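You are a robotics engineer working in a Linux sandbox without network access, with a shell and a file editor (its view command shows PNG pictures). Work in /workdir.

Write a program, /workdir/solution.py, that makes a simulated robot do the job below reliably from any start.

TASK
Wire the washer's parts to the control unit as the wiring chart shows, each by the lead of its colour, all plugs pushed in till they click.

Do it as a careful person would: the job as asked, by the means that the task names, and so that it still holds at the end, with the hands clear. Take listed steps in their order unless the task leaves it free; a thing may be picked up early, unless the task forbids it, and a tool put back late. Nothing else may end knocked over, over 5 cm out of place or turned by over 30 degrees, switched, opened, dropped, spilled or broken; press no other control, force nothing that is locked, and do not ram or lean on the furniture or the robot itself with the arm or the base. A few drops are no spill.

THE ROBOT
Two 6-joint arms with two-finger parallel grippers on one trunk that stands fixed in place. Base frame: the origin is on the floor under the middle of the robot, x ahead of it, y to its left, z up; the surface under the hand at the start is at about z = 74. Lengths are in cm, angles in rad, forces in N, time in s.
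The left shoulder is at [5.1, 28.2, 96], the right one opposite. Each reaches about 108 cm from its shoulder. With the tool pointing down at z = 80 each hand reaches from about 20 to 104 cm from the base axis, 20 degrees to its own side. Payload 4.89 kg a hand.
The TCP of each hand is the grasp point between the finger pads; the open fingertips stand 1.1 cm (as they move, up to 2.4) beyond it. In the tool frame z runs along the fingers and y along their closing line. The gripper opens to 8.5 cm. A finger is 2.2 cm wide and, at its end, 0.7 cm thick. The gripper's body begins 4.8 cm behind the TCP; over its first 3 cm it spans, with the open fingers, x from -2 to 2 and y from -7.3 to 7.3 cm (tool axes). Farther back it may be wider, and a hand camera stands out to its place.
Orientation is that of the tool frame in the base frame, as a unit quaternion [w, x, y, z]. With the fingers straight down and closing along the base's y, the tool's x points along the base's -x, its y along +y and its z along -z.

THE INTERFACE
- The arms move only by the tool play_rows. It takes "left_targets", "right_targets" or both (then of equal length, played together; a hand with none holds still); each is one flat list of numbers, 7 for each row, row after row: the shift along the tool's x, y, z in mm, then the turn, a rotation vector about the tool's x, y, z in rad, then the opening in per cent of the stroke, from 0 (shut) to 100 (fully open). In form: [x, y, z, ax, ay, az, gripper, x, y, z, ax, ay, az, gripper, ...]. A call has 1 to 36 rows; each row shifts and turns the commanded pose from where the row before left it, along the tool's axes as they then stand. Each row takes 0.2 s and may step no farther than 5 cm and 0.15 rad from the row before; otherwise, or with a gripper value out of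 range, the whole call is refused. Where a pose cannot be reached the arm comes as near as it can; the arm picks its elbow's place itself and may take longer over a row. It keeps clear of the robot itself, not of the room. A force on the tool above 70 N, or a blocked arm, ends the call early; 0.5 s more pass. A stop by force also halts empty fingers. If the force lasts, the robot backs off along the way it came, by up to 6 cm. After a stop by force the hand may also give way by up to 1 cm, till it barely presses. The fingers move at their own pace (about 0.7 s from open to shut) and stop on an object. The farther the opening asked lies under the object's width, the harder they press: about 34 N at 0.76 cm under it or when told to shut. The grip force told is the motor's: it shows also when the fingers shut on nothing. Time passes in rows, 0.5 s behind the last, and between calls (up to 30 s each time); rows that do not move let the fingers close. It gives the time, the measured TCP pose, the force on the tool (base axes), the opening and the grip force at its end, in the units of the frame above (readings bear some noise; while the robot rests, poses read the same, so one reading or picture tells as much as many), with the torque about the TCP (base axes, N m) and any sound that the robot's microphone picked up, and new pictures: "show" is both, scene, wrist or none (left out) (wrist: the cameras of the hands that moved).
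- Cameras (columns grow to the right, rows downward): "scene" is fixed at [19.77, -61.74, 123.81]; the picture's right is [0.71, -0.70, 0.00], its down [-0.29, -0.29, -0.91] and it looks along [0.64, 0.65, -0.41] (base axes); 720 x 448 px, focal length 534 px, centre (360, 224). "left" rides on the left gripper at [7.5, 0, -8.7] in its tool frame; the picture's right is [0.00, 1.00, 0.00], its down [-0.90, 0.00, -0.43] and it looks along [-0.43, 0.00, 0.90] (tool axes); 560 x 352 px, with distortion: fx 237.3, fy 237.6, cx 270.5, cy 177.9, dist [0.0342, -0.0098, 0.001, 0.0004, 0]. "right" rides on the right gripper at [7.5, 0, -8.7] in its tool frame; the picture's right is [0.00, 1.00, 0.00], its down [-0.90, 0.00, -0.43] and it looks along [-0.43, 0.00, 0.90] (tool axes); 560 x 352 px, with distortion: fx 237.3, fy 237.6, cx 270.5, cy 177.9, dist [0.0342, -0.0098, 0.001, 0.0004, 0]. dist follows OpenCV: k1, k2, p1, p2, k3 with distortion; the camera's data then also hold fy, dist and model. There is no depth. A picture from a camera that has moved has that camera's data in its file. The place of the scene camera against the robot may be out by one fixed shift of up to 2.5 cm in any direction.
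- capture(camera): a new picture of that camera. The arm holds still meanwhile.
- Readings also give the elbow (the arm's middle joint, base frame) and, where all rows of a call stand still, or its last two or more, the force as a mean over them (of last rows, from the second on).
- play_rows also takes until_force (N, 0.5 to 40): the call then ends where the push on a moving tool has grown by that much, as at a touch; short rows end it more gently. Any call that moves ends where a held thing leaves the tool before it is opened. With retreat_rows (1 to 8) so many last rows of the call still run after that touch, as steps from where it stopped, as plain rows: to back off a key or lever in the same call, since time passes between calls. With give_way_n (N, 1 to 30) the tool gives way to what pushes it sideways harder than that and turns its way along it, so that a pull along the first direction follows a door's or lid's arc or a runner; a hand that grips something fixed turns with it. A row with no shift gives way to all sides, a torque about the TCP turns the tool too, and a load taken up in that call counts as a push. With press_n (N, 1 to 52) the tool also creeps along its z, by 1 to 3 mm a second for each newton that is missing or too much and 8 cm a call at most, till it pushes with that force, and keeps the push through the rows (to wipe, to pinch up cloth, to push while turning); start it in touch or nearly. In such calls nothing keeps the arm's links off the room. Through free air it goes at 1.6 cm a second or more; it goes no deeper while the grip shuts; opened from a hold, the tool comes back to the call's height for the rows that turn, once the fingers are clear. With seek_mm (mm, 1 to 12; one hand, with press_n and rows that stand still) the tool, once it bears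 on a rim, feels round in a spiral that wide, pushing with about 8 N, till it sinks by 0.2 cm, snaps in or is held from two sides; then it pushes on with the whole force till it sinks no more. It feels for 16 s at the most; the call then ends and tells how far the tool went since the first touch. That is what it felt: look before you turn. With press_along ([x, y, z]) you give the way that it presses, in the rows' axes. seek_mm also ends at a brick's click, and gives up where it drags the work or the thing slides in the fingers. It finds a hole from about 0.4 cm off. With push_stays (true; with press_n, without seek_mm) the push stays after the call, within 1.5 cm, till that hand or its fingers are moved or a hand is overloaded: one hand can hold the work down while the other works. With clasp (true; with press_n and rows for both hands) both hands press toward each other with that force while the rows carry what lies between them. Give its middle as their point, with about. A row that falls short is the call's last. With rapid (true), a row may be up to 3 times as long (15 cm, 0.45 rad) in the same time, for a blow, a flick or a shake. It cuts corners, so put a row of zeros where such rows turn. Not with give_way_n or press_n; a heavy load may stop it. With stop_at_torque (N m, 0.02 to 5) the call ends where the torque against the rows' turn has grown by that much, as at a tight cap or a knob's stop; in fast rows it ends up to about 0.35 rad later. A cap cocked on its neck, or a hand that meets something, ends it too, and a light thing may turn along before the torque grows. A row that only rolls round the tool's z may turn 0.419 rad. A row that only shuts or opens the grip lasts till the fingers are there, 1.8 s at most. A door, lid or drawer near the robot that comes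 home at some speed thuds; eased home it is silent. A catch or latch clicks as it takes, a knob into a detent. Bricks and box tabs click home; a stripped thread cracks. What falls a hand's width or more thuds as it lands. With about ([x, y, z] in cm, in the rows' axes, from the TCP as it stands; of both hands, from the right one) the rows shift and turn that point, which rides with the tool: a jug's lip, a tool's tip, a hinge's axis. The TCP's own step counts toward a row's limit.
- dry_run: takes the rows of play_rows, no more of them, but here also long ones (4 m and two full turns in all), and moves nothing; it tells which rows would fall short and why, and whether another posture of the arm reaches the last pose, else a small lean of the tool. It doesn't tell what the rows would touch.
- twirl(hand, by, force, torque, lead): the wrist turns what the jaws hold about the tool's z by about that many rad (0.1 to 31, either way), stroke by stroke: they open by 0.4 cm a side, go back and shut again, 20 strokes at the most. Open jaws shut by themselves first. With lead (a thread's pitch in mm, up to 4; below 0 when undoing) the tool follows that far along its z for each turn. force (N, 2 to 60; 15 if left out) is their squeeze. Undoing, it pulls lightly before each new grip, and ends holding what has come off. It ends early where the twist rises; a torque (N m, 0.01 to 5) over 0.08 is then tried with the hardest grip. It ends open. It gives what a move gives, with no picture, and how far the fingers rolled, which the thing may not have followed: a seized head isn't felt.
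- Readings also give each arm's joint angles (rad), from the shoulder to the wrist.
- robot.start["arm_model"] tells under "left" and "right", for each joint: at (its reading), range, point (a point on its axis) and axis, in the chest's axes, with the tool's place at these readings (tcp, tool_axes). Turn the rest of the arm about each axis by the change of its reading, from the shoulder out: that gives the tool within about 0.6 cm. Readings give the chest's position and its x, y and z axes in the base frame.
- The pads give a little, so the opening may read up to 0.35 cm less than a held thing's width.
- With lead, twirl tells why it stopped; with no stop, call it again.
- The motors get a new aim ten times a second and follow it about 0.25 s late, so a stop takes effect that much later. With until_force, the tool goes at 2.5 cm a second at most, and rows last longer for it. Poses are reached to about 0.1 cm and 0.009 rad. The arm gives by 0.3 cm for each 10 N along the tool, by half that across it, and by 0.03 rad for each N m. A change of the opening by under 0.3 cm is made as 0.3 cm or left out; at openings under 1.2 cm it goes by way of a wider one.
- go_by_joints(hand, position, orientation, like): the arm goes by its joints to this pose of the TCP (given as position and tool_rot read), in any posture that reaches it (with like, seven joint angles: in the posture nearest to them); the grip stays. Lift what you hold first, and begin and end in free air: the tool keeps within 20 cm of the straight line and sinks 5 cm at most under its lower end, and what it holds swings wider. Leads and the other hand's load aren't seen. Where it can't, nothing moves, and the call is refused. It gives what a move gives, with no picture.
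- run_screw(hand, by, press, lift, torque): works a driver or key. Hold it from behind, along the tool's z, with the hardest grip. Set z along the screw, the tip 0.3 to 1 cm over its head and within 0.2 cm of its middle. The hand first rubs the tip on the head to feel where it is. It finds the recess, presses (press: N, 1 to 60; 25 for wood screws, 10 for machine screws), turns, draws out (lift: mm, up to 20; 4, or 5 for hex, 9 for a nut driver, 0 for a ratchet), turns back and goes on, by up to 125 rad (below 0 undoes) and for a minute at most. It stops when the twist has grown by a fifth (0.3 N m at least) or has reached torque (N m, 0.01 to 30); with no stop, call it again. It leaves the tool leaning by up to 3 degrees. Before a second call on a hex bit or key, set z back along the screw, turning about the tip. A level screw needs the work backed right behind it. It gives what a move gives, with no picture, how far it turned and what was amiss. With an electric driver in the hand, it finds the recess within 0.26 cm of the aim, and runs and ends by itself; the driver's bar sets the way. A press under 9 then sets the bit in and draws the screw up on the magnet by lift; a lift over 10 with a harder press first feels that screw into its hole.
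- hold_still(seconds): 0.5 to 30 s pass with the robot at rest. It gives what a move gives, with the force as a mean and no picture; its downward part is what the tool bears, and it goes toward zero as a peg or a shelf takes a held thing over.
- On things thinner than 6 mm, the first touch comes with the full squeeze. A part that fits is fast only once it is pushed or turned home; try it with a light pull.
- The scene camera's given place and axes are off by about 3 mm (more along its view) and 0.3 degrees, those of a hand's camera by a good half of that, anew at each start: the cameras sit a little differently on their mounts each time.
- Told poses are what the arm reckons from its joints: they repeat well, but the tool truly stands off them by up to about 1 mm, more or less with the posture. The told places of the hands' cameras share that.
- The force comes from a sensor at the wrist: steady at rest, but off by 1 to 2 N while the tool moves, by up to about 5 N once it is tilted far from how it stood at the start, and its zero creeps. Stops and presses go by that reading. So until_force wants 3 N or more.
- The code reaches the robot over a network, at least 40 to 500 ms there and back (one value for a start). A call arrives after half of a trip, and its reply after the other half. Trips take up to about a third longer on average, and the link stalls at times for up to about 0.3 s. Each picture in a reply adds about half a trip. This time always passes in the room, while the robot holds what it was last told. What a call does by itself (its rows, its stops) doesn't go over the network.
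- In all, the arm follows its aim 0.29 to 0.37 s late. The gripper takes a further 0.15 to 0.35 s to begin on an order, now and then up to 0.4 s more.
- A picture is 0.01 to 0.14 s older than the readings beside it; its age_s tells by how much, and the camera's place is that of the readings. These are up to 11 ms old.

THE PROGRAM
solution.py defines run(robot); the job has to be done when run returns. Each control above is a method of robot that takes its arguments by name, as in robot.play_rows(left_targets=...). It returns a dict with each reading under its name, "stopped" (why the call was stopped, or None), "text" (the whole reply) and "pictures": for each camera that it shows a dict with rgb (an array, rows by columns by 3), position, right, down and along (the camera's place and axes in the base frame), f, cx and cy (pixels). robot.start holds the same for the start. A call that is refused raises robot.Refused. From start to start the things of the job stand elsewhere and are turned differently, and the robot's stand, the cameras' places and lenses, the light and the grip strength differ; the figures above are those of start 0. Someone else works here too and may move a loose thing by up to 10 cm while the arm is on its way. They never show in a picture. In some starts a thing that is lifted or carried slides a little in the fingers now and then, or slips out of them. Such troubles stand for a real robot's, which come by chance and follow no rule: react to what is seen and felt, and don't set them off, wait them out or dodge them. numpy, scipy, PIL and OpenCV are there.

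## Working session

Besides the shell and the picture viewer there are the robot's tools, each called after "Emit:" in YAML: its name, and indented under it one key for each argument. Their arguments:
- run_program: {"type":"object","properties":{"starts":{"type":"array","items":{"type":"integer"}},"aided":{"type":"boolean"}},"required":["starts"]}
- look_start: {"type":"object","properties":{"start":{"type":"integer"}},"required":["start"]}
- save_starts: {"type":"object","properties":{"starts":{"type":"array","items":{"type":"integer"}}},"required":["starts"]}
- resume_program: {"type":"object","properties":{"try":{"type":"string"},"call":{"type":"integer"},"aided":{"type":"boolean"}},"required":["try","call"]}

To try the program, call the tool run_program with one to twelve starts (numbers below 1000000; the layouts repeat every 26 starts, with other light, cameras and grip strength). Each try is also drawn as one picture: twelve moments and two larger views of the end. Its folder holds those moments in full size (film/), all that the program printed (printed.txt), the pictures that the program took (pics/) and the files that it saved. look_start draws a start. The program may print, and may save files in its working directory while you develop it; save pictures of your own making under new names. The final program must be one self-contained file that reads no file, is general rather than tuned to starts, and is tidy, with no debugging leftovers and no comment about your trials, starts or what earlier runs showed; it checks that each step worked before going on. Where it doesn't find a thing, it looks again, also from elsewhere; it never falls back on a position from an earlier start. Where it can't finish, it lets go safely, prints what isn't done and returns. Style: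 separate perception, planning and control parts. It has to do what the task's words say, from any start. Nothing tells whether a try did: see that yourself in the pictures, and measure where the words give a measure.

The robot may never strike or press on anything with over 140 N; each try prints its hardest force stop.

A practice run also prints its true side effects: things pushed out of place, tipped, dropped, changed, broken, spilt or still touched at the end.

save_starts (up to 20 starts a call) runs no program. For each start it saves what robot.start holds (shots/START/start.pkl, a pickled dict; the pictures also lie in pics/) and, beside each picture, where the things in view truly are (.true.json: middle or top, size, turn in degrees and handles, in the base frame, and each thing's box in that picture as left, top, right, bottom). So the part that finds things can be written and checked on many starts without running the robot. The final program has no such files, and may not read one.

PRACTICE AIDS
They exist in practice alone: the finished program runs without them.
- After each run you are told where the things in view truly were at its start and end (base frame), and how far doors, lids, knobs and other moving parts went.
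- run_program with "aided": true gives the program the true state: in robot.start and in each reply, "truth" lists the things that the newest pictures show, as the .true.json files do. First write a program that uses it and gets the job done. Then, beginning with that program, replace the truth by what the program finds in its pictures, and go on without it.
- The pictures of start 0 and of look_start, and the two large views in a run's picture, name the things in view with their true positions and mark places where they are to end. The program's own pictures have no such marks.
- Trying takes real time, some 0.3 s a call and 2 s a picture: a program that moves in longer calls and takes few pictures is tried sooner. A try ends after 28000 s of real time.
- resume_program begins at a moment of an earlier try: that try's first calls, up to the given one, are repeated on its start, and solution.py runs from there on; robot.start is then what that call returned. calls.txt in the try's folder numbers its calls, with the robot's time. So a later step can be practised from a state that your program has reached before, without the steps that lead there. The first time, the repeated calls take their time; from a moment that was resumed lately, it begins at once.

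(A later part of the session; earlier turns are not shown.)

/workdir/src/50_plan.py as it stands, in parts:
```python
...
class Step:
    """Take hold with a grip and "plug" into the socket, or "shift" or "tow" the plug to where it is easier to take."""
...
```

```bash
cd /workdir; cat src/00_head.py src/50_plan.py src/60_arms.py
```

```text
"""Wire the washer's parts to the control unit as the wiring chart shows.

Perception reads the chart, finds the sockets and follows the leads with the hand cameras.
Planning chooses the next plug and a grip on it that touches nothing else.
Control moves the arms, pushes the plugs home and checks every step.
Lengths are in cm, angles in rad, forces in N.
"""
import itertools
from collections import Counter
from dataclasses import dataclass, field, replace

import cv2
import numpy as np
from scipy import ndimage
from scipy.linalg import block_diag
from scipy.optimize import least_squares, minimize
from scipy.sparse.csgraph import dijkstra
from scipy.spatial import cKDTree, distance_matrix
from scipy.spatial.transform import Rotation

HANDS = ("left", "right")
OTHER = {"left": "right", "right": "left"}
UP = np.array([0.0, 0.0, 1.0])
DEG = np.pi / 180

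TABLE_Z = 74.0
SOCKET_HOLE = (1.6, 1.0)             # width and height of the dark opening
SOCKET_RIM = (2.36, 1.76)
BODY = np.array([3.0, 1.9, 1.6])     # plug frame: origin mid body, x to the nose, z across the flats
NOSE = np.array([1.0, 1.5, 0.9])
BOOT = np.array([0.7, 0.8, 0.8])
LEAD_RADIUS = 0.22
STROKE = 8.5
# A finger by height above its tip: half its width, and how far it stands out beyond its pad's face.
FINGER = np.array([[0, 1.1, 0.75], [1.0, 1.1, 0.75], [1.7, 1.1, 1.4], [4.6, 1.4, 3.1], [6.0, 2.0, 3.6],
                   [8.8, 2.0, 5.0], [10.0, 3.8, 5.2]])


def unit(v):
    return v / np.linalg.norm(v, axis=-1, keepdims=True)


def rotation(vector):
    return Rotation.from_rotvec(vector).as_matrix()


def turn_between(a, b):
    """The rotation vector, in a's axes, that leads from orientation a to b."""
    return Rotation.from_matrix(a.T @ b).as_rotvec()


def heading_frame(heading):
    return rotation(UP * heading)


def tool_axes(heading, pitch, roll=0.0):
    """Fingers down, camera behind them; pitch swings them toward the heading, roll to its left."""
    return (heading_frame(heading) @ rotation([roll, 0, 0]) @ rotation([0, -pitch, 0])
            @ np.diag([-1.0, 1.0, -1.0]))


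def tool_pose(reply, hand):
    w, x, y, z = reply[hand + "_tool_rot"]
    return np.array(reply[hand + "_position"], float), Rotation.from_quat([x, y, z, w]).as_matrix()


def tip_reach(opening):
    """How far the fingertips stand beyond the TCP."""
    return np.interp(opening, [0, 3.0, 4.8, 6.5, STROKE], [2.4, 2.37, 2.25, 1.85, 1.1])


# ---------------------------------------------------------------- planning: grips

# Fronts of the parts and of what stands on them: depth behind the sockets' faces, and height.
WALLS = [(0.0, 9.3), (1.0, 13.5)]
CAMERA_BOX = CORNERS * [4.0, 5.0, 4.5] + [7.5, 0, -12.0]      # from the fingertips, tool axes
MOST_TURN = 145 * DEG
SETTINGS = (-48 * DEG, 35 * DEG)     # how far the hand can pitch with its fingertips at the table


@dataclass
class Grip:
    """A way to take a plug. quarter: how many quarter turns the hand is headed off the plug's nose."""
    plug: Plug
    quarter: int
    tip: np.ndarray
    axes: np.ndarray
    opening: float
    entry: np.ndarray = field(default_factory=lambda: np.zeros(3))   # the fingers come down this far off
    cost: float = 0.0
    setting: float = 0.0             # the hand's pitch for laying the plug down on one of its faces

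    def pose(self, offset=0.0, height=0.0):
        return self.tip + offset - (tip_reach(self.opening) + height) * self.axes[:, 2], self.axes

    def following(self, plug):
        """The same grip on the plug's corrected place."""
        turn = heading_frame(plug.heading - self.plug.heading)
        return replace(self, plug=plug, tip=plug.centre + turn @ (self.tip - self.plug.centre),
                       axes=turn @ self.axes, entry=turn @ self.entry)


def wrapped(angle, period=2 * np.pi):
    return (angle + period / 2) % period - period / 2


def side_grips(plug, quarter):
    """Grips across the plug's sides; with quarter 0 the nose points away from the camera."""
    sign, heading = 1 - quarter, plug.heading + quarter * np.pi / 2
    slope, lean = sign * np.arcsin(plug.axes[2, 0]), sign * wrapped(plug.roll, np.pi / 2)
    rolls = np.r_[np.array([0, 7, -7, 14, -14]) * DEG, [lean] * int(abs(lean) > 4 * DEG)]
    for pitch, roll in itertools.product((8 * DEG, 15 * DEG), rolls[np.abs(rolls - lean) < 20 * DEG]):
        axes, askew = tool_axes(heading, pitch + slope, roll), abs(roll - lean)
        up = heading_frame(heading) @ rotation([roll, 0, 0]) @ UP
        width = BODY[1] * np.cos(askew) + BODY[2] * np.sin(askew)
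        for slide, lift, gap in itertools.product((-0.35, 0.05, -0.8, -1.2), (-0.3, -0.1, 0.1, 0.3), (0.5, 0.28)):
            cost = (0.15 * abs(slide + 0.35) + 0.6 * (lift + 0.3) ** 2 + 0.7 * askew + 0.4 * (0.5 - gap)
                    + 0.2 * (15 * DEG - pitch))
            for entry in (0, 1.5, -1.5, 3.0, -3.0, 4.5, -4.5):
                yield Grip(plug, quarter, plug.place([slide, 0, 0]) + lift * up, axes, width + 2 * gap,
                           entry * heading_frame(plug.heading)[:, 0], cost + bool(entry) * (0.15 + 0.02 * abs(entry)),
                           pitch)


def end_grips(plug, quarter):
    """Grips from nose to boot, for a plug whose sides can't be reached."""
    sign = 2 - quarter
    for pitch, skew, back in itertools.product(np.array([20, 32, -25]) * DEG, (0, 12, -12), (0, 0.35, 0.7, 1.0)):
        axes = tool_axes(plug.heading + quarter * np.pi / 2 + skew * DEG, pitch)
        setting = np.clip(pitch - sign * wrapped(plug.roll, np.pi / 2), *SETTINGS)
        for middle, lift, opening in ((0.5, 0.27, 4.9), (0.0, 0.55, 3.9)):
            cost = 0.4 * abs(pitch - 20 * DEG) + 0.015 * abs(skew) + 0.4 * abs(back - 0.2) + 0.8 * (lift - 0.27)
            tip = plug.place([middle, 0, 0]) - lift * axes[:, 2] + np.sign(pitch) * back * axes[:, 0]
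            yield Grip(plug, quarter, tip, axes, opening + 0.015 * abs(skew), np.zeros(3), cost, setting)


def plug_grips(plug, quarters):
    return [grip for quarter in quarters if abs(wrapped(plug.heading + quarter * np.pi / 2)) < MOST_TURN
            for grip in (end_grips if quarter % 2 else side_grips)(plug, quarter)]


def lead_grips(plug, points):
    """Pinches on the lead, for a plug that can't be reached at all."""
    return [Grip(plug, 0, np.append(place[:2], TABLE_Z + 0.16), tool_axes(wrapped(heading, np.pi), 0), 1.8,
                 cost=0.015 * length) for place, heading, length in lead_spots(plug, points)]


def intrusion(tips, axes, openings, points, radius):
    """For each pose of the hand: how deep the worst of the points lies in the fingers or between them."""
    if len(points) == 0:
        return np.zeros(len(tips))
    local = (points - tips[:, None]) @ axes
    height = -local[..., 2]
    half, outer = (np.interp(height, FINGER[:, 0], FINGER[:, k]) for k in (1, 2))
    depth = np.minimum(np.minimum(half - np.abs(local[..., 0]), height), openings[:, None] / 2 + outer - np.abs(local[..., 1]))
    return np.clip(depth.max(1) + radius, 0, 0.7)


def clearances(tips, axes, openings, board):
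    """For each pose of the hand: how far it stays above the table, and off the parts on the board."""
    heights = np.array([0, 1.7, 3.2, 4.6, 6.0, 7.4, 8.8, 10.0, 13.0, 16.5, 20.0])
    half, outer = (np.interp(heights, FINGER[:, 0], FINGER[:, k]) for k in (1, 2))
    wide = np.minimum(openings[:, None] / 2 + outer, 6.5)
    corners = [np.stack(np.broadcast_arrays(x * half, y * wide, -heights), -1) for x in (1, -1) for y in (1, -1)]
    corners = np.concatenate(corners + [np.broadcast_to(CAMERA_BOX, (len(tips), 8, 3))], axis=1)
    depth, lateral, height = np.moveaxis(board.local(tips[:, None] + corners @ axes.transpose(0, 2, 1)), -1, 0)
    ends = board.local(board.sockets)[[0, -1], 1]
    beyond = np.maximum(lateral - ends[0], ends[1] - lateral) - 8.5
    walls = [np.maximum(np.maximum(front - depth, height - top), beyond) for front, top in WALLS]
    return height.min(1), np.min(walls, axis=(0, 2))


def obstacles(plug, scene, centre, radius):
    """Points of the leads and of the other plugs near a place, without the plug's own tail."""
    own = plug.local(scene.leads[plug.colour])
    tail = (own[:, 0] < 0) & (own[:, 0] > -8) & (np.abs(own[:, 1]) < 0.6 - 0.12 * own[:, 0]) & (own[:, 2] < 1 - 0.3 * own[:, 0])
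    leads = np.vstack([points[~tail] if colour == plug.colour else points for colour, points in scene.leads.items()])
    solids = np.vstack([other.surface() for other in scene.plugs if other is not plug] + [np.zeros((0, 3))])
    return (points[np.linalg.norm(points[:, :2] - centre[:2], axis=1) < radius] for points in (leads, solids))


def best_grip(grips, scene, board, failed):
    """The grip that is surest and disturbs least, unlike those that have failed; None if none is safe."""
    if not grips:
        return None
    tips, axes, openings, entries, costs = (np.array([getattr(grip, name) for grip in grips])
                                            for name in ("tip", "axes", "opening", "entry", "cost"))
    plug = grips[0].plug
    leads, solids = obstacles(plug, scene, plug.centre, np.linalg.norm(tips - plug.centre, axis=1).max() + 7.6)
    for share in (1.0, 0.5, 0.0):
        floor, wall = clearances(tips + share * entries, axes, openings, board)
        costs = costs + np.where((floor < 0.15) | (wall < 0.15), np.inf, 0.2 * np.clip(0.5 - wall, 0, 1))
        safe = np.isfinite(costs)
        poses = (tips + share * entries)[safe], axes[safe], openings[safe]
        costs[safe] += ((2.0 if share == 1 else 0.2) * intrusion(*poses, leads, LEAD_RADIUS + 0.05)
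                        + 1.5 * intrusion(*poses, solids, 0.2))
    for old in failed:
        apart = (np.linalg.norm(tips + entries - old.tip - old.entry, axis=1) + np.abs(openings - old.opening)
                 + 2 * np.linalg.norm(axes - old.axes, axis=(1, 2)))
        costs = costs + 0.5 * np.exp(-apart / 0.8)
    best = np.argmin(costs)
    return replace(grips[best], cost=costs[best]) if np.isfinite(costs[best]) else None


# ---------------------------------------------------------------- planning: order of work

LONGEST_SPAN = 45.0                  # how far apart the plugs of a lead can lie without a pull on it
TOW_HEIGHT = 6.5                     # a pinched lead is drawn along above the others
BRINK = -24.5                        # the depth from which on a lead may slide off the table


@dataclass
class Step:
    """Take hold with a grip and "plug" into the socket, or "shift" or "tow" the plug to where it is easier to take."""
    kind: str
    grip: Grip
    socket: int
    cost: float


def crowding(lines, points, room):
    """For each line of places: by how much the nearest of the points is closer than room, seen from above."""
    if len(points) == 0:
        return np.zeros(len(lines))
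    return np.clip(room - cKDTree(points[:, :2]).query(lines[..., :2])[0].min(1), 0, None)


def clutter(lines, leads, solids):
    """For each line of places: how much the leads and plugs round it would hinder a grip there."""
    raised = leads[:, 2] > TABLE_Z + 0.9
    return (crowding(lines, solids, 3.0) + 0.3 * crowding(lines, leads[raised], 3.5)
            + 0.3 * crowding(lines, leads[~raised], 1.3) + 0.05 * crowding(lines, leads[~raised], 2.5))


def free_spot(grip, plug, scene, board):
    """The hand's axes and the held plug's place for laying it down where there is room to take it again.

    A lead that bulges out to the table's edge is laid straight.
    """
    straighten = front(scene.leads[plug.colour], board)[1] < BRINK
    leads, solids = obstacles(grip.plug, scene, plug.centre, 45.0)
    lateral = board.local(plug.centre)[1]
    spots = board.place([[depth, side, BODY[2] / 2] for depth in np.arange(-20, -7.4, 0.5)
                         for side in np.clip(lateral + np.arange(-20, 20.1, 1.0), -50, 50)])
    travel = 0.03 * np.linalg.norm(spots - plug.centre, axis=1) + 0.06 * np.clip(-15 - board.local(spots)[:, 0], 0, None)
    course = plug.heading
    for other in scene.plugs:
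        if other.colour == plug.colour and other is not grip.plug:
            span = np.linalg.norm(spots - other.centre, axis=1)
            travel += 0.15 * np.clip(span - max(np.linalg.norm(plug.centre - other.centre), LONGEST_SPAN), 0, None)
            if straighten:
                travel += 0.06 * np.clip(LONGEST_SPAN - span, 0, None)
                way = spots - other.place([-14, 0, 0])
                course = np.arctan2(way[:, 1], way[:, 0])
    choices = []
    for heading in np.arange(-105, 106, 15) * DEG:
        turn = wrapped(heading + grip.quarter * np.pi / 2)
        axes = tool_axes(turn, grip.setting)
        spine = spots[:, None] + np.outer([-2, -0.7, 0.7, 2], heading_frame(heading)[:, 0])
        wall = clearances(spots, np.tile(axes, (len(spots), 1, 1)), np.full(len(spots), grip.opening), board)[1]
        costs = (travel + 0.5 * np.abs(heading - course) + 9 * (abs(turn) > MOST_TURN) + 9 * (wall < 0.5)
                 + 9 * (abs(turn - wrapped(plug.heading + grip.quarter * np.pi / 2)) > 150 * DEG)
                 + 0.3 * np.clip(2 - wall, 0, 2) + clutter(spine, leads, solids))
        choices.append((costs.min(), axes, spots[np.argmin(costs)]))
    return min(choices, key=lambda choice: choice[0])[1:]


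def free_pull(grip, scene, board):
    """How to move a pinched lead so that the plug that trails behind gets to where there is room."""
    plug = grip.plug
    leads, solids = obstacles(plug, scene.without_lead(plug.colour), plug.centre, 70.0)
    link = (grip.tip - plug.centre) * [1, 1, 0]
    pulls = np.array([length * heading_frame(turn * DEG) @ unit(link)
                      for turn in range(-75, 76, 15) for length in range(10, 27, 2)])
    ends, spans = grip.tip + pulls, link + pulls
    drawn = np.linalg.norm(spans, axis=1) - np.linalg.norm(link)
    places = plug.centre + np.clip(drawn[:, None] - [2.0, 4.5, 7.0], 0, None)[..., None] * unit(spans)[:, None]
    depths = board.local(places)[..., 0]
    wall = clearances(ends, np.tile(grip.axes, (len(ends), 1, 1)), np.full(len(ends), grip.opening), board)[1]
    costs = (0.02 * np.linalg.norm(pulls, axis=1) + 0.3 * np.abs(depths - np.clip(depths, -19, -9)).mean(1)
             + clutter(places, leads, solids) + 9 * (wall < 0.5) + 9 * (board.local(ends)[:, 0] < BRINK + 2)
             + 0.2 * crowding(np.linspace(grip.tip, ends, 12, axis=1), leads[leads[:, 2] > TABLE_Z + TOW_HEIGHT], 3.0))
    return pulls[np.argmin(costs)]


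def pairs(scene, board, wiring):
    """Each loose plug with the socket it is to go to, such that no lead has to cross itself."""
    for colour, sockets in wiring.items():
        plugs = [plug for plug in scene.loose if plug.colour == colour]
        empty = [index for index in sockets if index not in scene.plugged]
        orders = [list(zip(plugs, order)) for order in itertools.permutations(empty, len(plugs))]
        yield from min(orders, key=lambda order: sum(np.sum((plug.centre - board.sockets[i]) ** 2) for plug, i in order))


def hindrance(plug, index, scene, board):
    """How much a lead from this socket would be in the way of the plugs that are still loose."""
    total = 0.0
    for other in scene.loose:
        if other is not plug:
            ahead, beside, _ = (other.centre - board.sockets[index]) @ board.axes
            if ahead > -7.5:
                total += 2.0 * np.clip((8.5 - abs(beside)) / 2, 0, 1)
            else:
                total += 0.6 * np.clip((5.5 - abs(beside)) / 2, 0, 1) * np.clip((ahead + 24) / 10, 0, 1)
    return total


def front(points, board):
    """The point of a lead that lies nearest to the robot, stray points aside, and its depth."""
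    points = points[points[:, 2] < TABLE_Z + 1.5]
    points = points[cKDTree(points).query_ball_point(points, 2.0, return_length=True) > 3]
    depths = board.local(points)[:, 0]
    return (points[np.argmin(depths)], depths.min()) if len(points) else (None, 0.0)


def next_haul(scene, board, wiring):
    """For a lead that runs from a socket over the table's front edge: its plug, where it leaves, which way to draw it."""
    for colour, sockets in wiring.items():
        plugged = [index for index in sockets if index in scene.plugged]
        end, depth = front(scene.leads[colour], board)
        if len(plugged) == 1 and depth < BRINK + 1.5 and not any(plug.colour == colour for plug in scene.loose):
            return scene.plugged[plugged[0]], end, np.sign(2 * plugged[0] - sum(sockets))
    return None


def next_step(scene, board, wiring, failed, tries):
    """The step that is surest now and hinders the later ones least, or None; leads at the table's edge go first.

    failed: the grips that didn't hold; tries: how often each kind of step was taken for each socket.
    """
    steps = []
    for plug, index in pairs(scene, board, wiring):
        lead, sockets = scene.leads[plug.colour], wiring[plug.colour]
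        depth = front(lead, board)[1]
        urgency = 0.12 * np.clip(BRINK + 3.5 - depth, 0, 5)
        grip = best_grip(plug_grips(plug, [0]), scene, board, failed)
        doubt = grip.cost + 0.3 * tries["plug", index] if grip else np.inf
        if grip:
            order = 0.25 * (index != sockets[0]) + hindrance(plug, index, scene, board)
            steps.append(Step("plug", grip, index, doubt + order - urgency))
        if grip and depth < BRINK and not tries["shift", index] and any(i in scene.plugged for i in sockets):
            steps.append(Step("shift", grip, index, doubt + 0.5 - urgency))
        if doubt > 0.6 and (grip := best_grip(plug_grips(plug, range(4)), scene, board, failed)):
            detour = 0.45 if doubt > 1.5 else 0.8
            steps.append(Step("shift", grip, index, grip.cost + detour + 0.5 * tries["shift", index] - urgency))
        if doubt > 1.0 and (grip := best_grip(lead_grips(plug, lead), scene.without_lead(plug.colour), board, failed)):
            steps.append(Step("tow", grip, index, grip.cost + 1.4 + 0.4 * tries["tow", index] - urgency))
    return min(steps, key=lambda step: step.cost, default=None)



# ---------------------------------------------------------------- control: arms

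class Arms:
    """Moves the hands along straight lines and keeps the newest readings."""

    def __init__(self, robot):
        self.robot, self.reply = robot, robot.start
        self.grip = dict.fromkeys(HANDS, STROKE)
        self.calibration = dict.fromkeys(HANDS, (np.zeros(3), np.ones(3, np.float32)))
        self.clicked = False

    def pose(self, hand):
        return tool_pose(self.reply, hand)

    def opening(self, hand):
        return self.reply[hand + "_opening"]

    def force(self, hand):
        return np.array(self.reply[hand + "_wrist_force"], float)

    def view(self, hand):
        view = View(self.reply["pictures"][hand], self.pose(hand), self.opening(hand))
        return view.calibrate(*self.calibration[hand])

    def rows(self, hand, way, step):
        """Rows that lead through the poses of the way, by at most step cm each."""
        position, axes = self.pose(hand)
        rows = []
        for goal, goal_axes in way:
            turn = turn_between(axes, goal_axes)
            count = int(max(np.linalg.norm(goal - position) / step, np.linalg.norm(turn) / min(0.14, 0.06 * step))) + 1
            for _ in range(count):
                rows.append([*(10 * (goal - position) / count @ axes), *(turn / count)])
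                axes = axes @ rotation(turn / count)
            position = goal
        return rows

    def play(self, rows, look=False, **options):
        """Play each hand's rows; False if something stopped them."""
        length = max(len(part) for part in rows.values()) + 2 * look
        padded = {hand: [[*row, 100 * self.grip[hand] / STROKE] for row in part + [[0] * 6] * (length - len(part))]
                  for hand, part in rows.items()}
        for first in range(0, length, 36):
            targets = {hand + "_targets": [float(x) for row in part[first:first + 36] for x in row]
                       for hand, part in padded.items()}
            show = "wrist" if look and first + 36 >= length else "none"
            self.reply = self.robot.play_rows(**targets, show=show, **options)
            self.clicked |= "snap" in str(self.reply.get("heard")) or "click" in str(self.reply.get("heard"))
            if self.reply["stopped"]:
                return False
        return True

    def move(self, hand, *way, step=4.0, **options):
        return self.play({hand: self.rows(hand, way, step)}, **options)

    def shift(self, hand, offset, **options):
        position, axes = self.pose(hand)
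        return self.move(hand, (position + offset, axes), **options)

    def set_grip(self, hand, opening, **options):
        self.grip[hand] = opening
        return self.play({hand: [[0] * 6]}, **options)

    def look(self, ways):
        """Take the hands along their ways, and give the views from where they end."""
        if not self.play({hand: self.rows(hand, way, 4.5) for hand, way in ways.items()}, look=True):
            self.play({hand: [] for hand in ways}, look=True)
        return [self.view(hand) for hand in ways]
```

```bash
cd /workdir; cat src/70_work.py
```

```text
# ---------------------------------------------------------------- control: the work

# Places of the left hand to look from (the right one mirrors them): x, y, z and pitch in degrees.
BOARD_LOOKS = [(68, 38, 97, 20), (73, 38, 90, 40), (70, 26, 86, 40), (73, 13, 90, 40)]
MORE_BOARD_LOOKS = [(72, 20, 93, 45), (70, 32, 88, 50), (72, 46, 90, 45), (68, 14, 87, 50)]
# The same from the row of sockets: depth, distance from its middle, height over the table, pitch.
LEAD_LOOKS = [(-10, 13, 15, 24), (-21, 18, 21, 24), (-20, 34, 15, 25), (-14, 48, 15, 25), (-3, 34, 15, -28),
              (-3, 26, 15, -28), (-3, 14, 15, -28)]
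MORE_LEAD_LOOKS = [(-4, 20, 19, -15), (-4, 48, 18, -25), (-24, 52, 18, -5), (-26, 30, 17, -10), (-24, 13, 16, -5)]
REST = (-26, 44, 22, 0)

LOOK_OPENING = 1.3
CARRY_HEIGHT = 8.0
STANDOFF = 2.5
STIFFNESS = 31.0                     # N for each cm that a hand is held back from its aim
SEATING_PUSH, BINDING_PUSH, MOST_PUSH = 12.0, 20.0, 52.0
ROCKING = 2.5 * DEG
SEATED = NOSE[0]
PATIENCE = 15                        # steps in a row that may bring no plug home


class Setback(Exception):
    """A step didn't work out; the hand lets go and the table is looked at anew."""


def holding(held, centre, axes):
    """The pose of the hand that puts a held plug (tool axes) at this place."""
    tool = axes @ held.axes.T
    return centre - tool @ held.centre, tool


class Wirer:
    """Does the job plug by plug, and looks at the table after each."""

    def __init__(self, robot):
        self.arms = Arms(robot)
        self.board = self.wiring = self.scene = None
        self.views = []
        self.home = set()
        self.failed = []
        self.tries = Counter()

    # -- looking

    def station(self, hand, depth, lateral, height, pitch):
        side = 1 if hand == "left" else -1
        if self.board is None:
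            return np.array([depth, side * lateral, height], float), tool_axes(0, pitch * DEG)
        return self.board.place([depth, side * lateral, height]), tool_axes(self.board.heading, pitch * DEG)

    def look_from(self, stations):
        return [view for station in stations
                for view in self.arms.look({hand: [self.station(hand, *station)] for hand in HANDS})]

    def study_board(self):
        """Calibrate the cameras, find the sockets and read the chart; False if that leaves a doubt."""
        arms = self.arms
        views = [arms.view(hand) for hand in HANDS] + self.look_from(BOARD_LOOKS)
        for k, hand in enumerate(HANDS):
            arms.calibration[hand] = mount_error(views[k::2]), table_tint(views[k + 2::2])
            for view in views[k::2]:
                view.calibrate(*arms.calibration[hand])
        views = views[4:]
        for attempt in range(2):
            board = find_board(views)
            if board and len(board.sockets) == 2 * len(COLOURS):
                self.board = board
                self.wiring = self.study_chart(views)
                if self.wiring:
                    return True
                self.rest()
                self.board = None
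            if not attempt:
                views += self.look_from(MORE_BOARD_LOOKS)
        return False

    def study_chart(self, views):
        arms = self.arms
        arms.play({"left": arms.rows("left", [self.station("left", -12, 12, 28, 50)], 4.5),
                   "right": arms.rows("right", [self.station("right", *REST)], 4.5)})
        for station in ((4, 1, 28, 65), (0, 1, 30, 60), (2, 9, 28, 65), (2, -7, 28, 65), (-6, 1, 28, 70)):
            rows = read_chart(*arms.look({"left": [self.station("left", *station)]}))
            wiring = rows and match_chart(rows, self.board, views)
            if wiring:
                break
        arms.move("left", self.station("left", -14, 14, 26, 30))
        return wiring

    def survey(self):
        """Look over the table, and from more places if a plug is missing."""
        self.arms.grip = dict.fromkeys(HANDS, LOOK_OPENING)
        self.views = self.look_from(LEAD_LOOKS)
        self.scene = find_scene(self.views, self.board, self.wiring)
        if len(self.scene.plugs) < len(self.board.sockets):
            self.views += self.look_from(MORE_LEAD_LOOKS)
            self.scene = find_scene(self.views, self.board, self.wiring)
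        self.home = {index for index in self.home if self.looks_seated(index, 0.28)}
        note("scene", self.scene, self.board, self.wiring, self.arms.calibration, len(self.views), sorted(self.home))

    def looks_seated(self, index, slack):
        """Whether the pictures show a plug straight in the socket and all the way in, give or take the slack."""
        plug = self.scene.plugged.get(index)
        return (plug is not None and abs(plug.heading - self.board.heading) < 7 * DEG
                and (plug.tip - self.board.sockets[index]) @ self.board.axes[:, 0] > SEATED - slack)

    # -- moving

    def rest(self, hands=HANDS):
        self.arms.play({hand: self.arms.rows(hand, [self.station(hand, *REST)], 4.5) for hand in hands})

    def free_hand(self, lateral):
        """The hand for work on this side, with the other one out of its way."""
        hand = HANDS[bool(lateral < 0)]
        self.rest([OTHER[hand]])
        return hand

    def come_over(self, hand, pose, opening):
        """Bring the hand to a pose from above; gives its view."""
        arms = self.arms
        above = np.append(pose[0][:2], max(pose[0][2], TABLE_Z + 15)), pose[1]
        arms.grip[hand] = opening
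        if not (arms.move(hand, above) and arms.move(hand, pose, step=3.0, look=True)):
            raise Setback("the hand was stopped on its way")
        if np.linalg.norm(arms.pose(hand)[0] - pose[0]) > 0.5:
            raise Setback("the place is out of reach")
        return arms.view(hand)

    def withdraw(self, hand):
        """Draw the open hand back along its fingers and up clear of the leads, giving way to any that it catches."""
        arms, given = self.arms, np.zeros(3)
        position, axes = arms.pose(hand)
        back = position - 5 * axes[:, 2]
        depth, lateral, height = self.board.local(back)
        for goal in (back, self.board.place([min(depth, -6), lateral, max(height, 16)])):
            for _ in range(3):
                if arms.move(hand, (goal + given, axes), step=2.5, until_force=7):
                    break
                way = 3 * unit(arms.force(hand) * [1, 1, 0] + 1e-6)
                arms.shift(hand, way, step=1.5, until_force=7)
                given += way

    def take(self, hand, grip):
        """Take the plug; gives it in tool axes."""
        arms = self.arms
        view = self.come_over(hand, grip.pose(grip.entry, 5.5), grip.opening)
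        plug = plug_below(view, self.views, grip.plug)
        note("below", plug)
        if plug is None:
            raise Setback("the plug has moved")
        grip = grip.following(plug)
        arms.move(hand, grip.pose(grip.entry, 2.5), step=2.0)
        self.close_on(hand, grip, *((2.7, 4.3) if grip.quarter % 2 else (1.52, 2.2)))
        return plug.in_tool(arms.pose(hand))

    def close_on(self, hand, grip, least, most):
        """Feel the last of the way to a grip, and shut the fingers on something of about the right width."""
        arms = self.arms
        for offset in [grip.entry, 0.0][:1 + grip.entry.any()]:
            arms.move(hand, grip.pose(offset), step=1.0, until_force=6)
            if np.linalg.norm(arms.pose(hand)[0] - grip.pose(offset)[0]) > 0.45:
                raise Setback("the fingers met something")
        arms.set_grip(hand, 0.0)
        if not least < arms.opening(hand) < most:
            raise Setback(f"the fingers closed to {arms.opening(hand):.2f} cm")

    def lifted(self, hand):
        """The hand's pose once it is drawn back along its fingers to the height for carrying."""
        position, axes = self.arms.pose(hand)
        return position - (TABLE_Z + CARRY_HEIGHT + tip_reach(0) - position[2]) * axes[:, 2], axes

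    def check_hold(self, hand):
        if self.arms.opening(hand) < 1.2:
            raise Setback("the plug slipped out")

    def carry(self, hand, *way):
        arrived = self.arms.move(hand, *way, step=2.0, until_force=18)
        self.check_hold(hand)
        if not arrived:
            raise Setback("the plug was held back on its way")

    def drag(self, hand, pose):
        """Go to a pose with a lead between the fingers, unless it holds the hand back."""
        for _ in range(5):
            if self.arms.move(hand, pose, step=2.0, until_force=8) or np.linalg.norm(self.arms.force(hand)) > 7:
                break

    def aloft(self, hand):
        """Whether the hand holds a plug above the table."""
        arms = self.arms
        return arms.grip[hand] == 0 and arms.opening(hand) > 0.6 and arms.pose(hand)[0][2] > TABLE_Z + 4

    def let_go(self, hand, opening):
        """Open the fingers, with whatever they hold set down first."""
        arms = self.arms
        position, axes = arms.pose(hand)
        if self.aloft(hand):
            arms.move(hand, (np.append(position[:2], TABLE_Z + 3.4), axes), step=1.0, until_force=5)
        arms.set_grip(hand, opening)

    def lay_down(self, hand, held, grip):
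        """Carry the held plug to a free spot and set it down."""
        arms = self.arms
        position, old_axes = arms.pose(hand)
        plug = held.carried_by((position, old_axes))
        axes, spot = free_spot(grip, plug, self.scene, self.board)
        note("spot", spot, axes)
        floor = TABLE_Z - held.carried_by((np.zeros(3), axes)).place(BODY_BLOCK)[:, 2].min()
        goal = np.append((spot - axes @ held.centre)[:2], floor + 0.1)
        tip = goal + tip_reach(grip.opening) * axes[:, 2]
        goal[2] += max(0.15 - clearances(tip[None], axes[None], np.array([grip.opening + 0.2]), self.board)[0][0], 0)
        rise = max(plug.centre[2], TABLE_Z + 4.0)
        above = np.append(spot[:2], rise)
        self.carry(hand, (position - (rise - plug.centre[2]) * old_axes[:, 2], old_axes),
                   (above - old_axes @ held.centre, old_axes), (above - axes @ held.centre, axes))
        arms.move(hand, (goal, axes), step=1.0, until_force=5)

    def tow(self, hand, grip):
        """Pinch the lead on the table, and draw its plug out from where it lies."""
        arms = self.arms
        self.come_over(hand, grip.pose(height=5.0), grip.opening)
        self.close_on(hand, replace(grip, tip=grip.tip - 0.12 * UP), 0.15, 0.65)
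        pull = free_pull(grip, self.scene, self.board)
        note("pull", pull)
        self.drag(hand, grip.pose(height=TOW_HEIGHT))
        self.drag(hand, grip.pose(pull, TOW_HEIGHT))
        arms.set_grip(hand, 3.5)

    def turn_over(self, hand, held):
        """Get a plug that is held by its flats held by its sides: the other hand takes its nose and turns it."""
        arms, other, side = self.arms, OTHER[hand], 1 if hand == "left" else -1
        middle = self.board.sockets[list(self.wiring[held.colour]), 1].mean()
        centre = np.array([self.board.origin[0] - 14, np.clip(middle, -15, 15), TABLE_Z + CARRY_HEIGHT + 2])
        plug = Plug(held.colour, centre, heading_frame(-side * np.pi / 2) @ rotation([0, -40 * DEG, 0]))
        nose = Grip(plug, 2, plug.place([BODY[0] / 2 + 0.3, 0, 0]), tool_axes(side * np.pi / 2, 50 * DEG), 2.5)
        sides = Grip(plug, 0, plug.place([-0.35, 0, -0.35]), tool_axes(-side * np.pi / 2, 55 * DEG), 3.5)
        self.carry(hand, self.lifted(hand), holding(held, centre, self.board.axes), holding(held, centre, plug.axes))
        try:
            self.come_over(other, nose.pose(height=5.0), nose.opening)
            self.close_on(other, nose, 0.6, 1.2)
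            arms.set_grip(hand, sides.opening)
            position, axes = arms.pose(other)
            arms.move(other, (position, axes @ rotation([0, 0, side * np.pi / 2])), step=2.0)
            self.close_on(hand, sides, 1.75, 2.2)
            arms.set_grip(other, nose.opening)
        except Setback:
            if arms.grip[other] == 0 and (arms.grip[hand] or arms.opening(hand) < 1.2):
                self.let_go(hand, sides.opening)
                self.withdraw(hand)
                self.let_go(other, nose.opening)
            arms.set_grip(other, nose.opening)
            raise
        finally:
            self.withdraw(other)
            self.rest([other])
        note("turned", arms.opening(hand))
        return plug.in_tool(arms.pose(hand))

    def rock(self, hand, socket):
        """Rock the hand a little about the socket, all ways round, to free a plug that binds."""
        position, axes = self.arms.pose(hand)
        phase = np.linspace(0, np.pi, 21)
        angles = ROCKING * np.sin(phase) * np.array([np.sin(6 * phase), np.sin(4 * phase), np.cos(4 * phase)])
        turns = np.diff(angles).T @ self.board.axes.T @ axes
        self.arms.play({hand: [[0, 0, 0, *turn] for turn in turns]}, about=((socket - position) @ axes).tolist())

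    def press(self, hand, socket, rest_force, room):
        """Push toward the socket, harder each time and yielding to side forces, till the click; then ease off."""
        arms, into = self.arms, self.board.axes[:, 0]
        start = arms.pose(hand)[0]
        for _ in range(14):
            force = arms.force(hand) - rest_force
            push = -force @ into
            note("press", round(push, 1), round((arms.pose(hand)[0] - start) @ into, 2), arms.clicked)
            if push > (SEATING_PUSH if arms.clicked else MOST_PUSH - 3) or (arms.pose(hand)[0] - start) @ into > room:
                break
            step = min(0.3, (MOST_PUSH - push) / STIFFNESS) * into + 0.7 * (force + push * into) / STIFFNESS
            if not arms.shift(hand, step, step=0.15):
                break
            if not arms.clicked and (rest_force - arms.force(hand)) @ into > BINDING_PUSH:
                self.rock(hand, socket)
        for _ in range(3):
            push = (rest_force - arms.force(hand)) @ into
            if push > 6:
                arms.shift(hand, -0.8 * push / STIFFNESS * into, step=0.6)

    def plug_in(self, hand, gripped, index):
        """Carry the held plug to its socket and push it in; False if it had to be taken away again."""
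        arms, board, socket, held = self.arms, self.board, self.board.sockets[index], gripped
        into = board.axes[:, 0]

        def at(depth, left=0.0, up=0.0):
            return holding(held, socket + board.axes @ [depth - BODY[0] / 2 - NOSE[0], left, up], board.axes)

        def depth():
            return (held.carried_by(arms.pose(hand)).tip - socket) @ into

        def find_hole():
            for up in (0.0, 0.3, -0.3):
                arms.move(hand, at(-0.5, up=up), step=0.6)
                arms.move(hand, at(-0.15, up=up))
                arms.play({hand: [[0] * 6] * 3}, press_n=11, seek_mm=4, about=held.tip.tolist(),
                          press_along=(into @ arms.pose(hand)[1]).tolist())
                note("try", turn_between(board.axes, held.carried_by(arms.pose(hand)).axes), held.carried_by(arms.pose(hand)).tip - socket, arms.reply["stopped"])
                self.check_hold(hand)
                if depth() > 0.38 or arms.clicked:
                    return True
            return False

        rise = TABLE_Z + CARRY_HEIGHT - socket[2]
        self.carry(hand, self.lifted(hand), at(-STANDOFF - 3, up=rise), at(-STANDOFF, up=rise))
        arms.move(hand, at(-STANDOFF), step=1.5)
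        view, = arms.look({hand: [at(-STANDOFF)]})
        spot, held = match_socket(view, socket, board.axes, 0.45), plug_in_hand(view, gripped)
        note("hand", gripped, held, None if spot is None else spot - socket, 0)
        socket = socket if spot is None else spot
        if 1.7 < arms.opening(hand) < 2.2 and fit_to_plug(held):
            # A touch on the rim beside the hole tells how far the nose truly reaches.
            arms.move(hand, at(-1.1, left=0.5), step=1.0)
            rest_force, arms.clicked = arms.force(hand), False
            touched = not arms.move(hand, at(0.9, left=0.5), step=0.15, until_force=5)
            held = plug_in_hand(view, held, -depth(), 0.03)
            note("touch", gripped, held, touched)
            if touched and fit_to_plug(held) and find_hole():
                self.press(hand, socket, rest_force, SEATED + 0.3 - depth())
                if arms.clicked:
                    self.home.add(index)
                return True
        arms.move(hand, at(-STANDOFF), step=1.0)
        self.carry(hand, at(-STANDOFF - 3, up=rise))
        return False

    def push_home(self, index):
        """Push a plug that is only part way in, with the fingertips on its back."""
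        arms, plug = self.arms, self.scene.plugged[index]
        hand = self.free_hand(plug.centre[1])
        axes = tool_axes(self.board.heading, 15 * DEG)
        grip = Grip(plug, 0, plug.place([-BODY[0] / 2 - 1.6, 0, -0.3]), axes, 2.9, np.zeros(3), 0.0)
        self.tries["push", index] += 1
        note("push", index)
        try:
            self.come_over(hand, grip.pose(height=4.0), grip.opening)
            if not arms.move(hand, grip.pose(), step=1.0, until_force=6):
                raise Setback("the fingers met something")
            arms.set_grip(hand, 1.0)
            arms.clicked = False
            self.press(hand, self.board.sockets[index], arms.force(hand), 2.0)
            if arms.clicked or self.looks_seated(index, 0.12):
                self.home.add(index)
            arms.shift(hand, -0.4 * self.board.axes[:, 0])
            arms.set_grip(hand, grip.opening)
        except Setback as setback:
            print(f"{plug.colour} plug: {setback}")
        self.withdraw(hand)

    def haul(self, plug, end, side):
        """Draw a hanging lead onto the table: it runs between the fingers as they go along the edge, then inward."""
        arms, board = self.arms, self.board
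        anchor, start = board.local(plug.place([-3, 0, 0])), board.local(end + 1.5 * unit(plug.centre - end))
        hand = self.free_hand(end[1] + 20 * side)
        self.tries["haul"] += 1
        note("haul", plug, end, side, hand)

        def at(depth, lateral, height=0.05):
            axes = tool_axes(board.heading + np.arctan2(anchor[1] - lateral, anchor[0] - depth), 0)
            return board.place([depth, lateral, height]) - tip_reach(LOOK_OPENING) * axes[:, 2], axes

        def draw(depth, radius):
            lateral = anchor[1] + side * np.sqrt(max(radius ** 2 - (anchor[0] - depth) ** 2, 0))
            self.drag(hand, at(depth, lateral))

        try:
            self.come_over(hand, at(*start[:2], 5.0), 2.9)
            arms.move(hand, at(*start[:2]), step=1.0, until_force=6)
            arms.set_grip(hand, LOOK_OPENING)
            draw(start[0], LONGEST_SPAN - 4)
            draw(-11, np.linalg.norm((board.local(arms.pose(hand)[0]) - anchor)[:2]) - 1.5)
        except Setback as setback:
            print(f"{plug.colour} lead: {setback}")
        arms.set_grip(hand, 2.9)
        self.withdraw(hand)

    def handle(self, hand, step):
        """Take the plug, and plug it in or lay it down elsewhere."""
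        arms, grip, direct = self.arms, step.grip, step.kind == "plug"
        held = self.take(hand, grip)
        if direct:
            held = squared(held) if arms.opening(hand) > 1.75 else self.turn_over(hand, squared(held))
        if not (direct and self.plug_in(hand, held, step.socket)):
            self.failed.append(grip)
            self.lay_down(hand, held, grip)
        arms.set_grip(hand, 2.9 if direct else grip.opening + 0.2)

    def perform(self, step):
        grip = step.grip
        hand = self.free_hand(grip.tip[1] + self.board.sockets[step.socket, 1] * (step.kind == "plug"))
        self.tries[step.kind, step.socket] += 1
        note("step", step, hand)
        try:
            if step.kind == "tow":
                self.tow(hand, grip)
            else:
                self.handle(hand, step)
        except Setback as setback:
            note("setback", str(setback))
            print(f"{grip.plug.colour} plug: {setback}")
            self.failed.append(grip)
            if self.aloft(hand):
                self.arms.move(hand, grip.pose(height=4.0), step=2.0, until_force=18)
            self.let_go(hand, grip.opening)
        self.withdraw(hand)

    def wire(self):
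        """Work till all plugs are home or nothing more can be done; gives the sockets that are left."""
        most, idle = 0, 0
        while True:
            self.survey()
            most, idle = max(most, len(self.home)), 0 if len(self.home) > most else idle + 1
            if idle > PATIENCE:
                break
            halfway = [index for index in self.scene.plugged if index not in self.home and self.tries["push", index] < 3]
            shallow = [index for index in self.home if not self.looks_seated(index, 0.1) and not self.tries["push", index]]
            if halfway:
                self.push_home(halfway[0])
            elif step := next_step(self.scene, self.board, self.wiring, self.failed, self.tries):
                self.perform(step)
            elif self.tries["haul"] < 4 and (haul := next_haul(self.scene, self.board, self.wiring)):
                self.haul(*haul)
            elif shallow:
                self.push_home(shallow[0])
            else:
                break
        self.rest()
        return [index for index in range(len(self.board.sockets)) if index not in self.home]


def fit_to_plug(held):
    """Whether a plug (tool axes) still sits well enough in the fingers to be pushed in."""
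    tip = held.local(np.array([0, 0, tip_reach(BODY[1])]))
    return (-1.7 < tip[0] < 0.45 and tip[2] < 0.6 and -2 * DEG < np.arcsin(held.axes[2, 0]) < 38 * DEG
            and held.axes[1, 1] > np.cos(20 * DEG))


def run(robot):
    wirer = Wirer(robot)
    if not wirer.study_board():
        print("Not done: the sockets or the wiring chart could not be made out. Nothing was touched.")
        return
    left = wirer.wire()
    for colour, (port, part) in wirer.wiring.items():
        for index, name in ((port, "the control unit"), (part, "its part")):
            if index in left:
                print(f"Not done: the {colour} lead is not plugged into {name}.")
    if not left:
        print("Done: all plugs are home.")
```

```bash
cd /workdir; cp -r src src_v7a; python3 - <<'E'
import re
p='src/50_plan.py'
s=open(p).read()
s=s.replace("""                total += 2.0 * np.clip((8.5 - abs(beside)) / 2, 0, 1)
""","""                total += 2.0 * np.clip((np.array([8.5, 5.0]) - abs(beside)) / 2, 0, 1).sum()
""")
s=s.replace("detour = 0.45 if doubt > 1.5 else 0.8","detour = 0.2 if doubt > 1.5 else 0.8")
s=s.replace("""            steps.append(Step("tow", grip, index, grip.cost + 1.4 + 0.4 * tries["tow", index] - urgency))""",
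"""            detour = 1.0 if doubt > 1.5 else 1.4
            steps.append(Step("tow", grip, index, grip.cost + detour + 0.4 * tries["tow", index] - urgency))""")
s=s.rstrip('\n')+'\n'
open(p,'w').write(s)
E
diff -r src src_v7a; cat dev/t37.py; for f in src/*.py; do echo "== $f"; head -4 $f | cat -A | cut -c1-60; tail -2 $f | cat -A | cut -c1-60; done
```

```text
diff -r src/50_plan.py src_v7a/50_plan.py
233c233
<                 total += 2.0 * np.clip((np.array([8.5, 5.0]) - abs(beside)) / 2, 0, 1).sum()
---
>                 total += 2.0 * np.clip((8.5 - abs(beside)) / 2, 0, 1)
275c275
<             detour = 0.2 if doubt > 1.5 else 0.8
---
>             detour = 0.45 if doubt > 1.5 else 0.8
278,279c278
<             detour = 1.0 if doubt > 1.5 else 1.4
<             steps.append(Step("tow", grip, index, grip.cost + detour + 0.4 * tries["tow", index] - urgency))
---
>             steps.append(Step("tow", grip, index, grip.cost + 1.4 + 0.4 * tries["tow", index] - urgency))
280a280
> 
# replan all logged scenes: which choices change; tow coverage
exec(open('/workdir/dev/t9.py').read())
import os
from multiprocessing import Pool
def job(a):
    run,s=a; N=notes(run,s); out=[]; tries=Counter(); failed=[]
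    for (i,k,d),(i2,k2,d2) in zip(N,N[1:]):
        if k=='setback': failed.append(st.grip)
        if k=='scene' and k2=='step':
            sc,B,W=d[:3]; st=d2[0]; new=next_step(sc,B,W,failed,tries); tries[st.kind,st.socket]+=1
            if st.kind=='shift': failed.append(st.grip)
            if new is None or (new.kind,new.socket)!=(st.kind,st.socket):
                out.append(f'{run}:{s}:{i} was {st.kind} {st.socket} {st.cost:.2f} now '+(f'{new.kind} {new.socket} {new.cost:.2f} {pl(new.grip.plug)}' if new else 'None')+(f' at {f1(new.grip.tip)} pull {f1(free_pull(new.grip,sc,B))}' if new and new.kind=='tow' else ''))
    return out[:4]
A=[(run,os.path.basename(d0).split('_start')[1]) for run in sys.argv[1:] for d0 in sorted(glob.glob(f'/workdir/runs/{run}_*'))]
with Pool(4) as p:
    for o in p.map(job,A):
        for l in o: print(l)
== src/00_head.py
"""Wire the washer's parts to the control unit as the wiring
$
Perception reads the chart, finds the sockets and follows th
Planning chooses the next plug and a grip on it that touches
    """How far the fingertips stand beyond the TCP."""$
    return np.interp(opening, [0, 3.0, 4.8, 6.5, STROKE], [2
== src/10_camera.py
$
# ----------------------------------------------------------
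$
class View:$
        view.cache["hand"] = cv2.dilate(mask, np.ones((7, 7)
    return view.cache["hand"]$
== src/20_sockets.py
$
# ----------------------------------------------------------
$
@dataclass$
    return Board(sockets, row_axes(sockets)) if len(sockets)
$
== src/25_colour.py
$
# ----------------------------------------------------------
$
# Hue, tolerance (degrees) and least saturation of each lead
    return view.cache["labels"]$
$
== src/30_chart.py
$
# ----------------------------------------------------------
$
BAR_LENGTH, ROW_PITCH = 200, 64      # pixels of the rectifi
    return {row.colour: pair for row, pair in zip(rows, zip(
$
== src/40_leads.py
$
# ----------------------------------------------------------
$
VOXEL = 0.2$
            step = least_squares(misfit, step, args=(rows, 0
    return slipped(held, *step[:4])$
== src/50_plan.py
$
$
# ----------------------------------------------------------
$
            steps.append(Step("tow", grip, index, grip.cost 
    return min(steps, key=lambda step: step.cost, default=No
== src/60_arms.py
$
$
# ----------------------------------------------------------
$
            self.play({hand: [] for hand in ways}, look=True
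        return [self.view(hand) for hand in ways]$
== src/70_work.py
$
$
# ----------------------------------------------------------
$
    if not left:$
        print("Done: all plugs are home.")$
```

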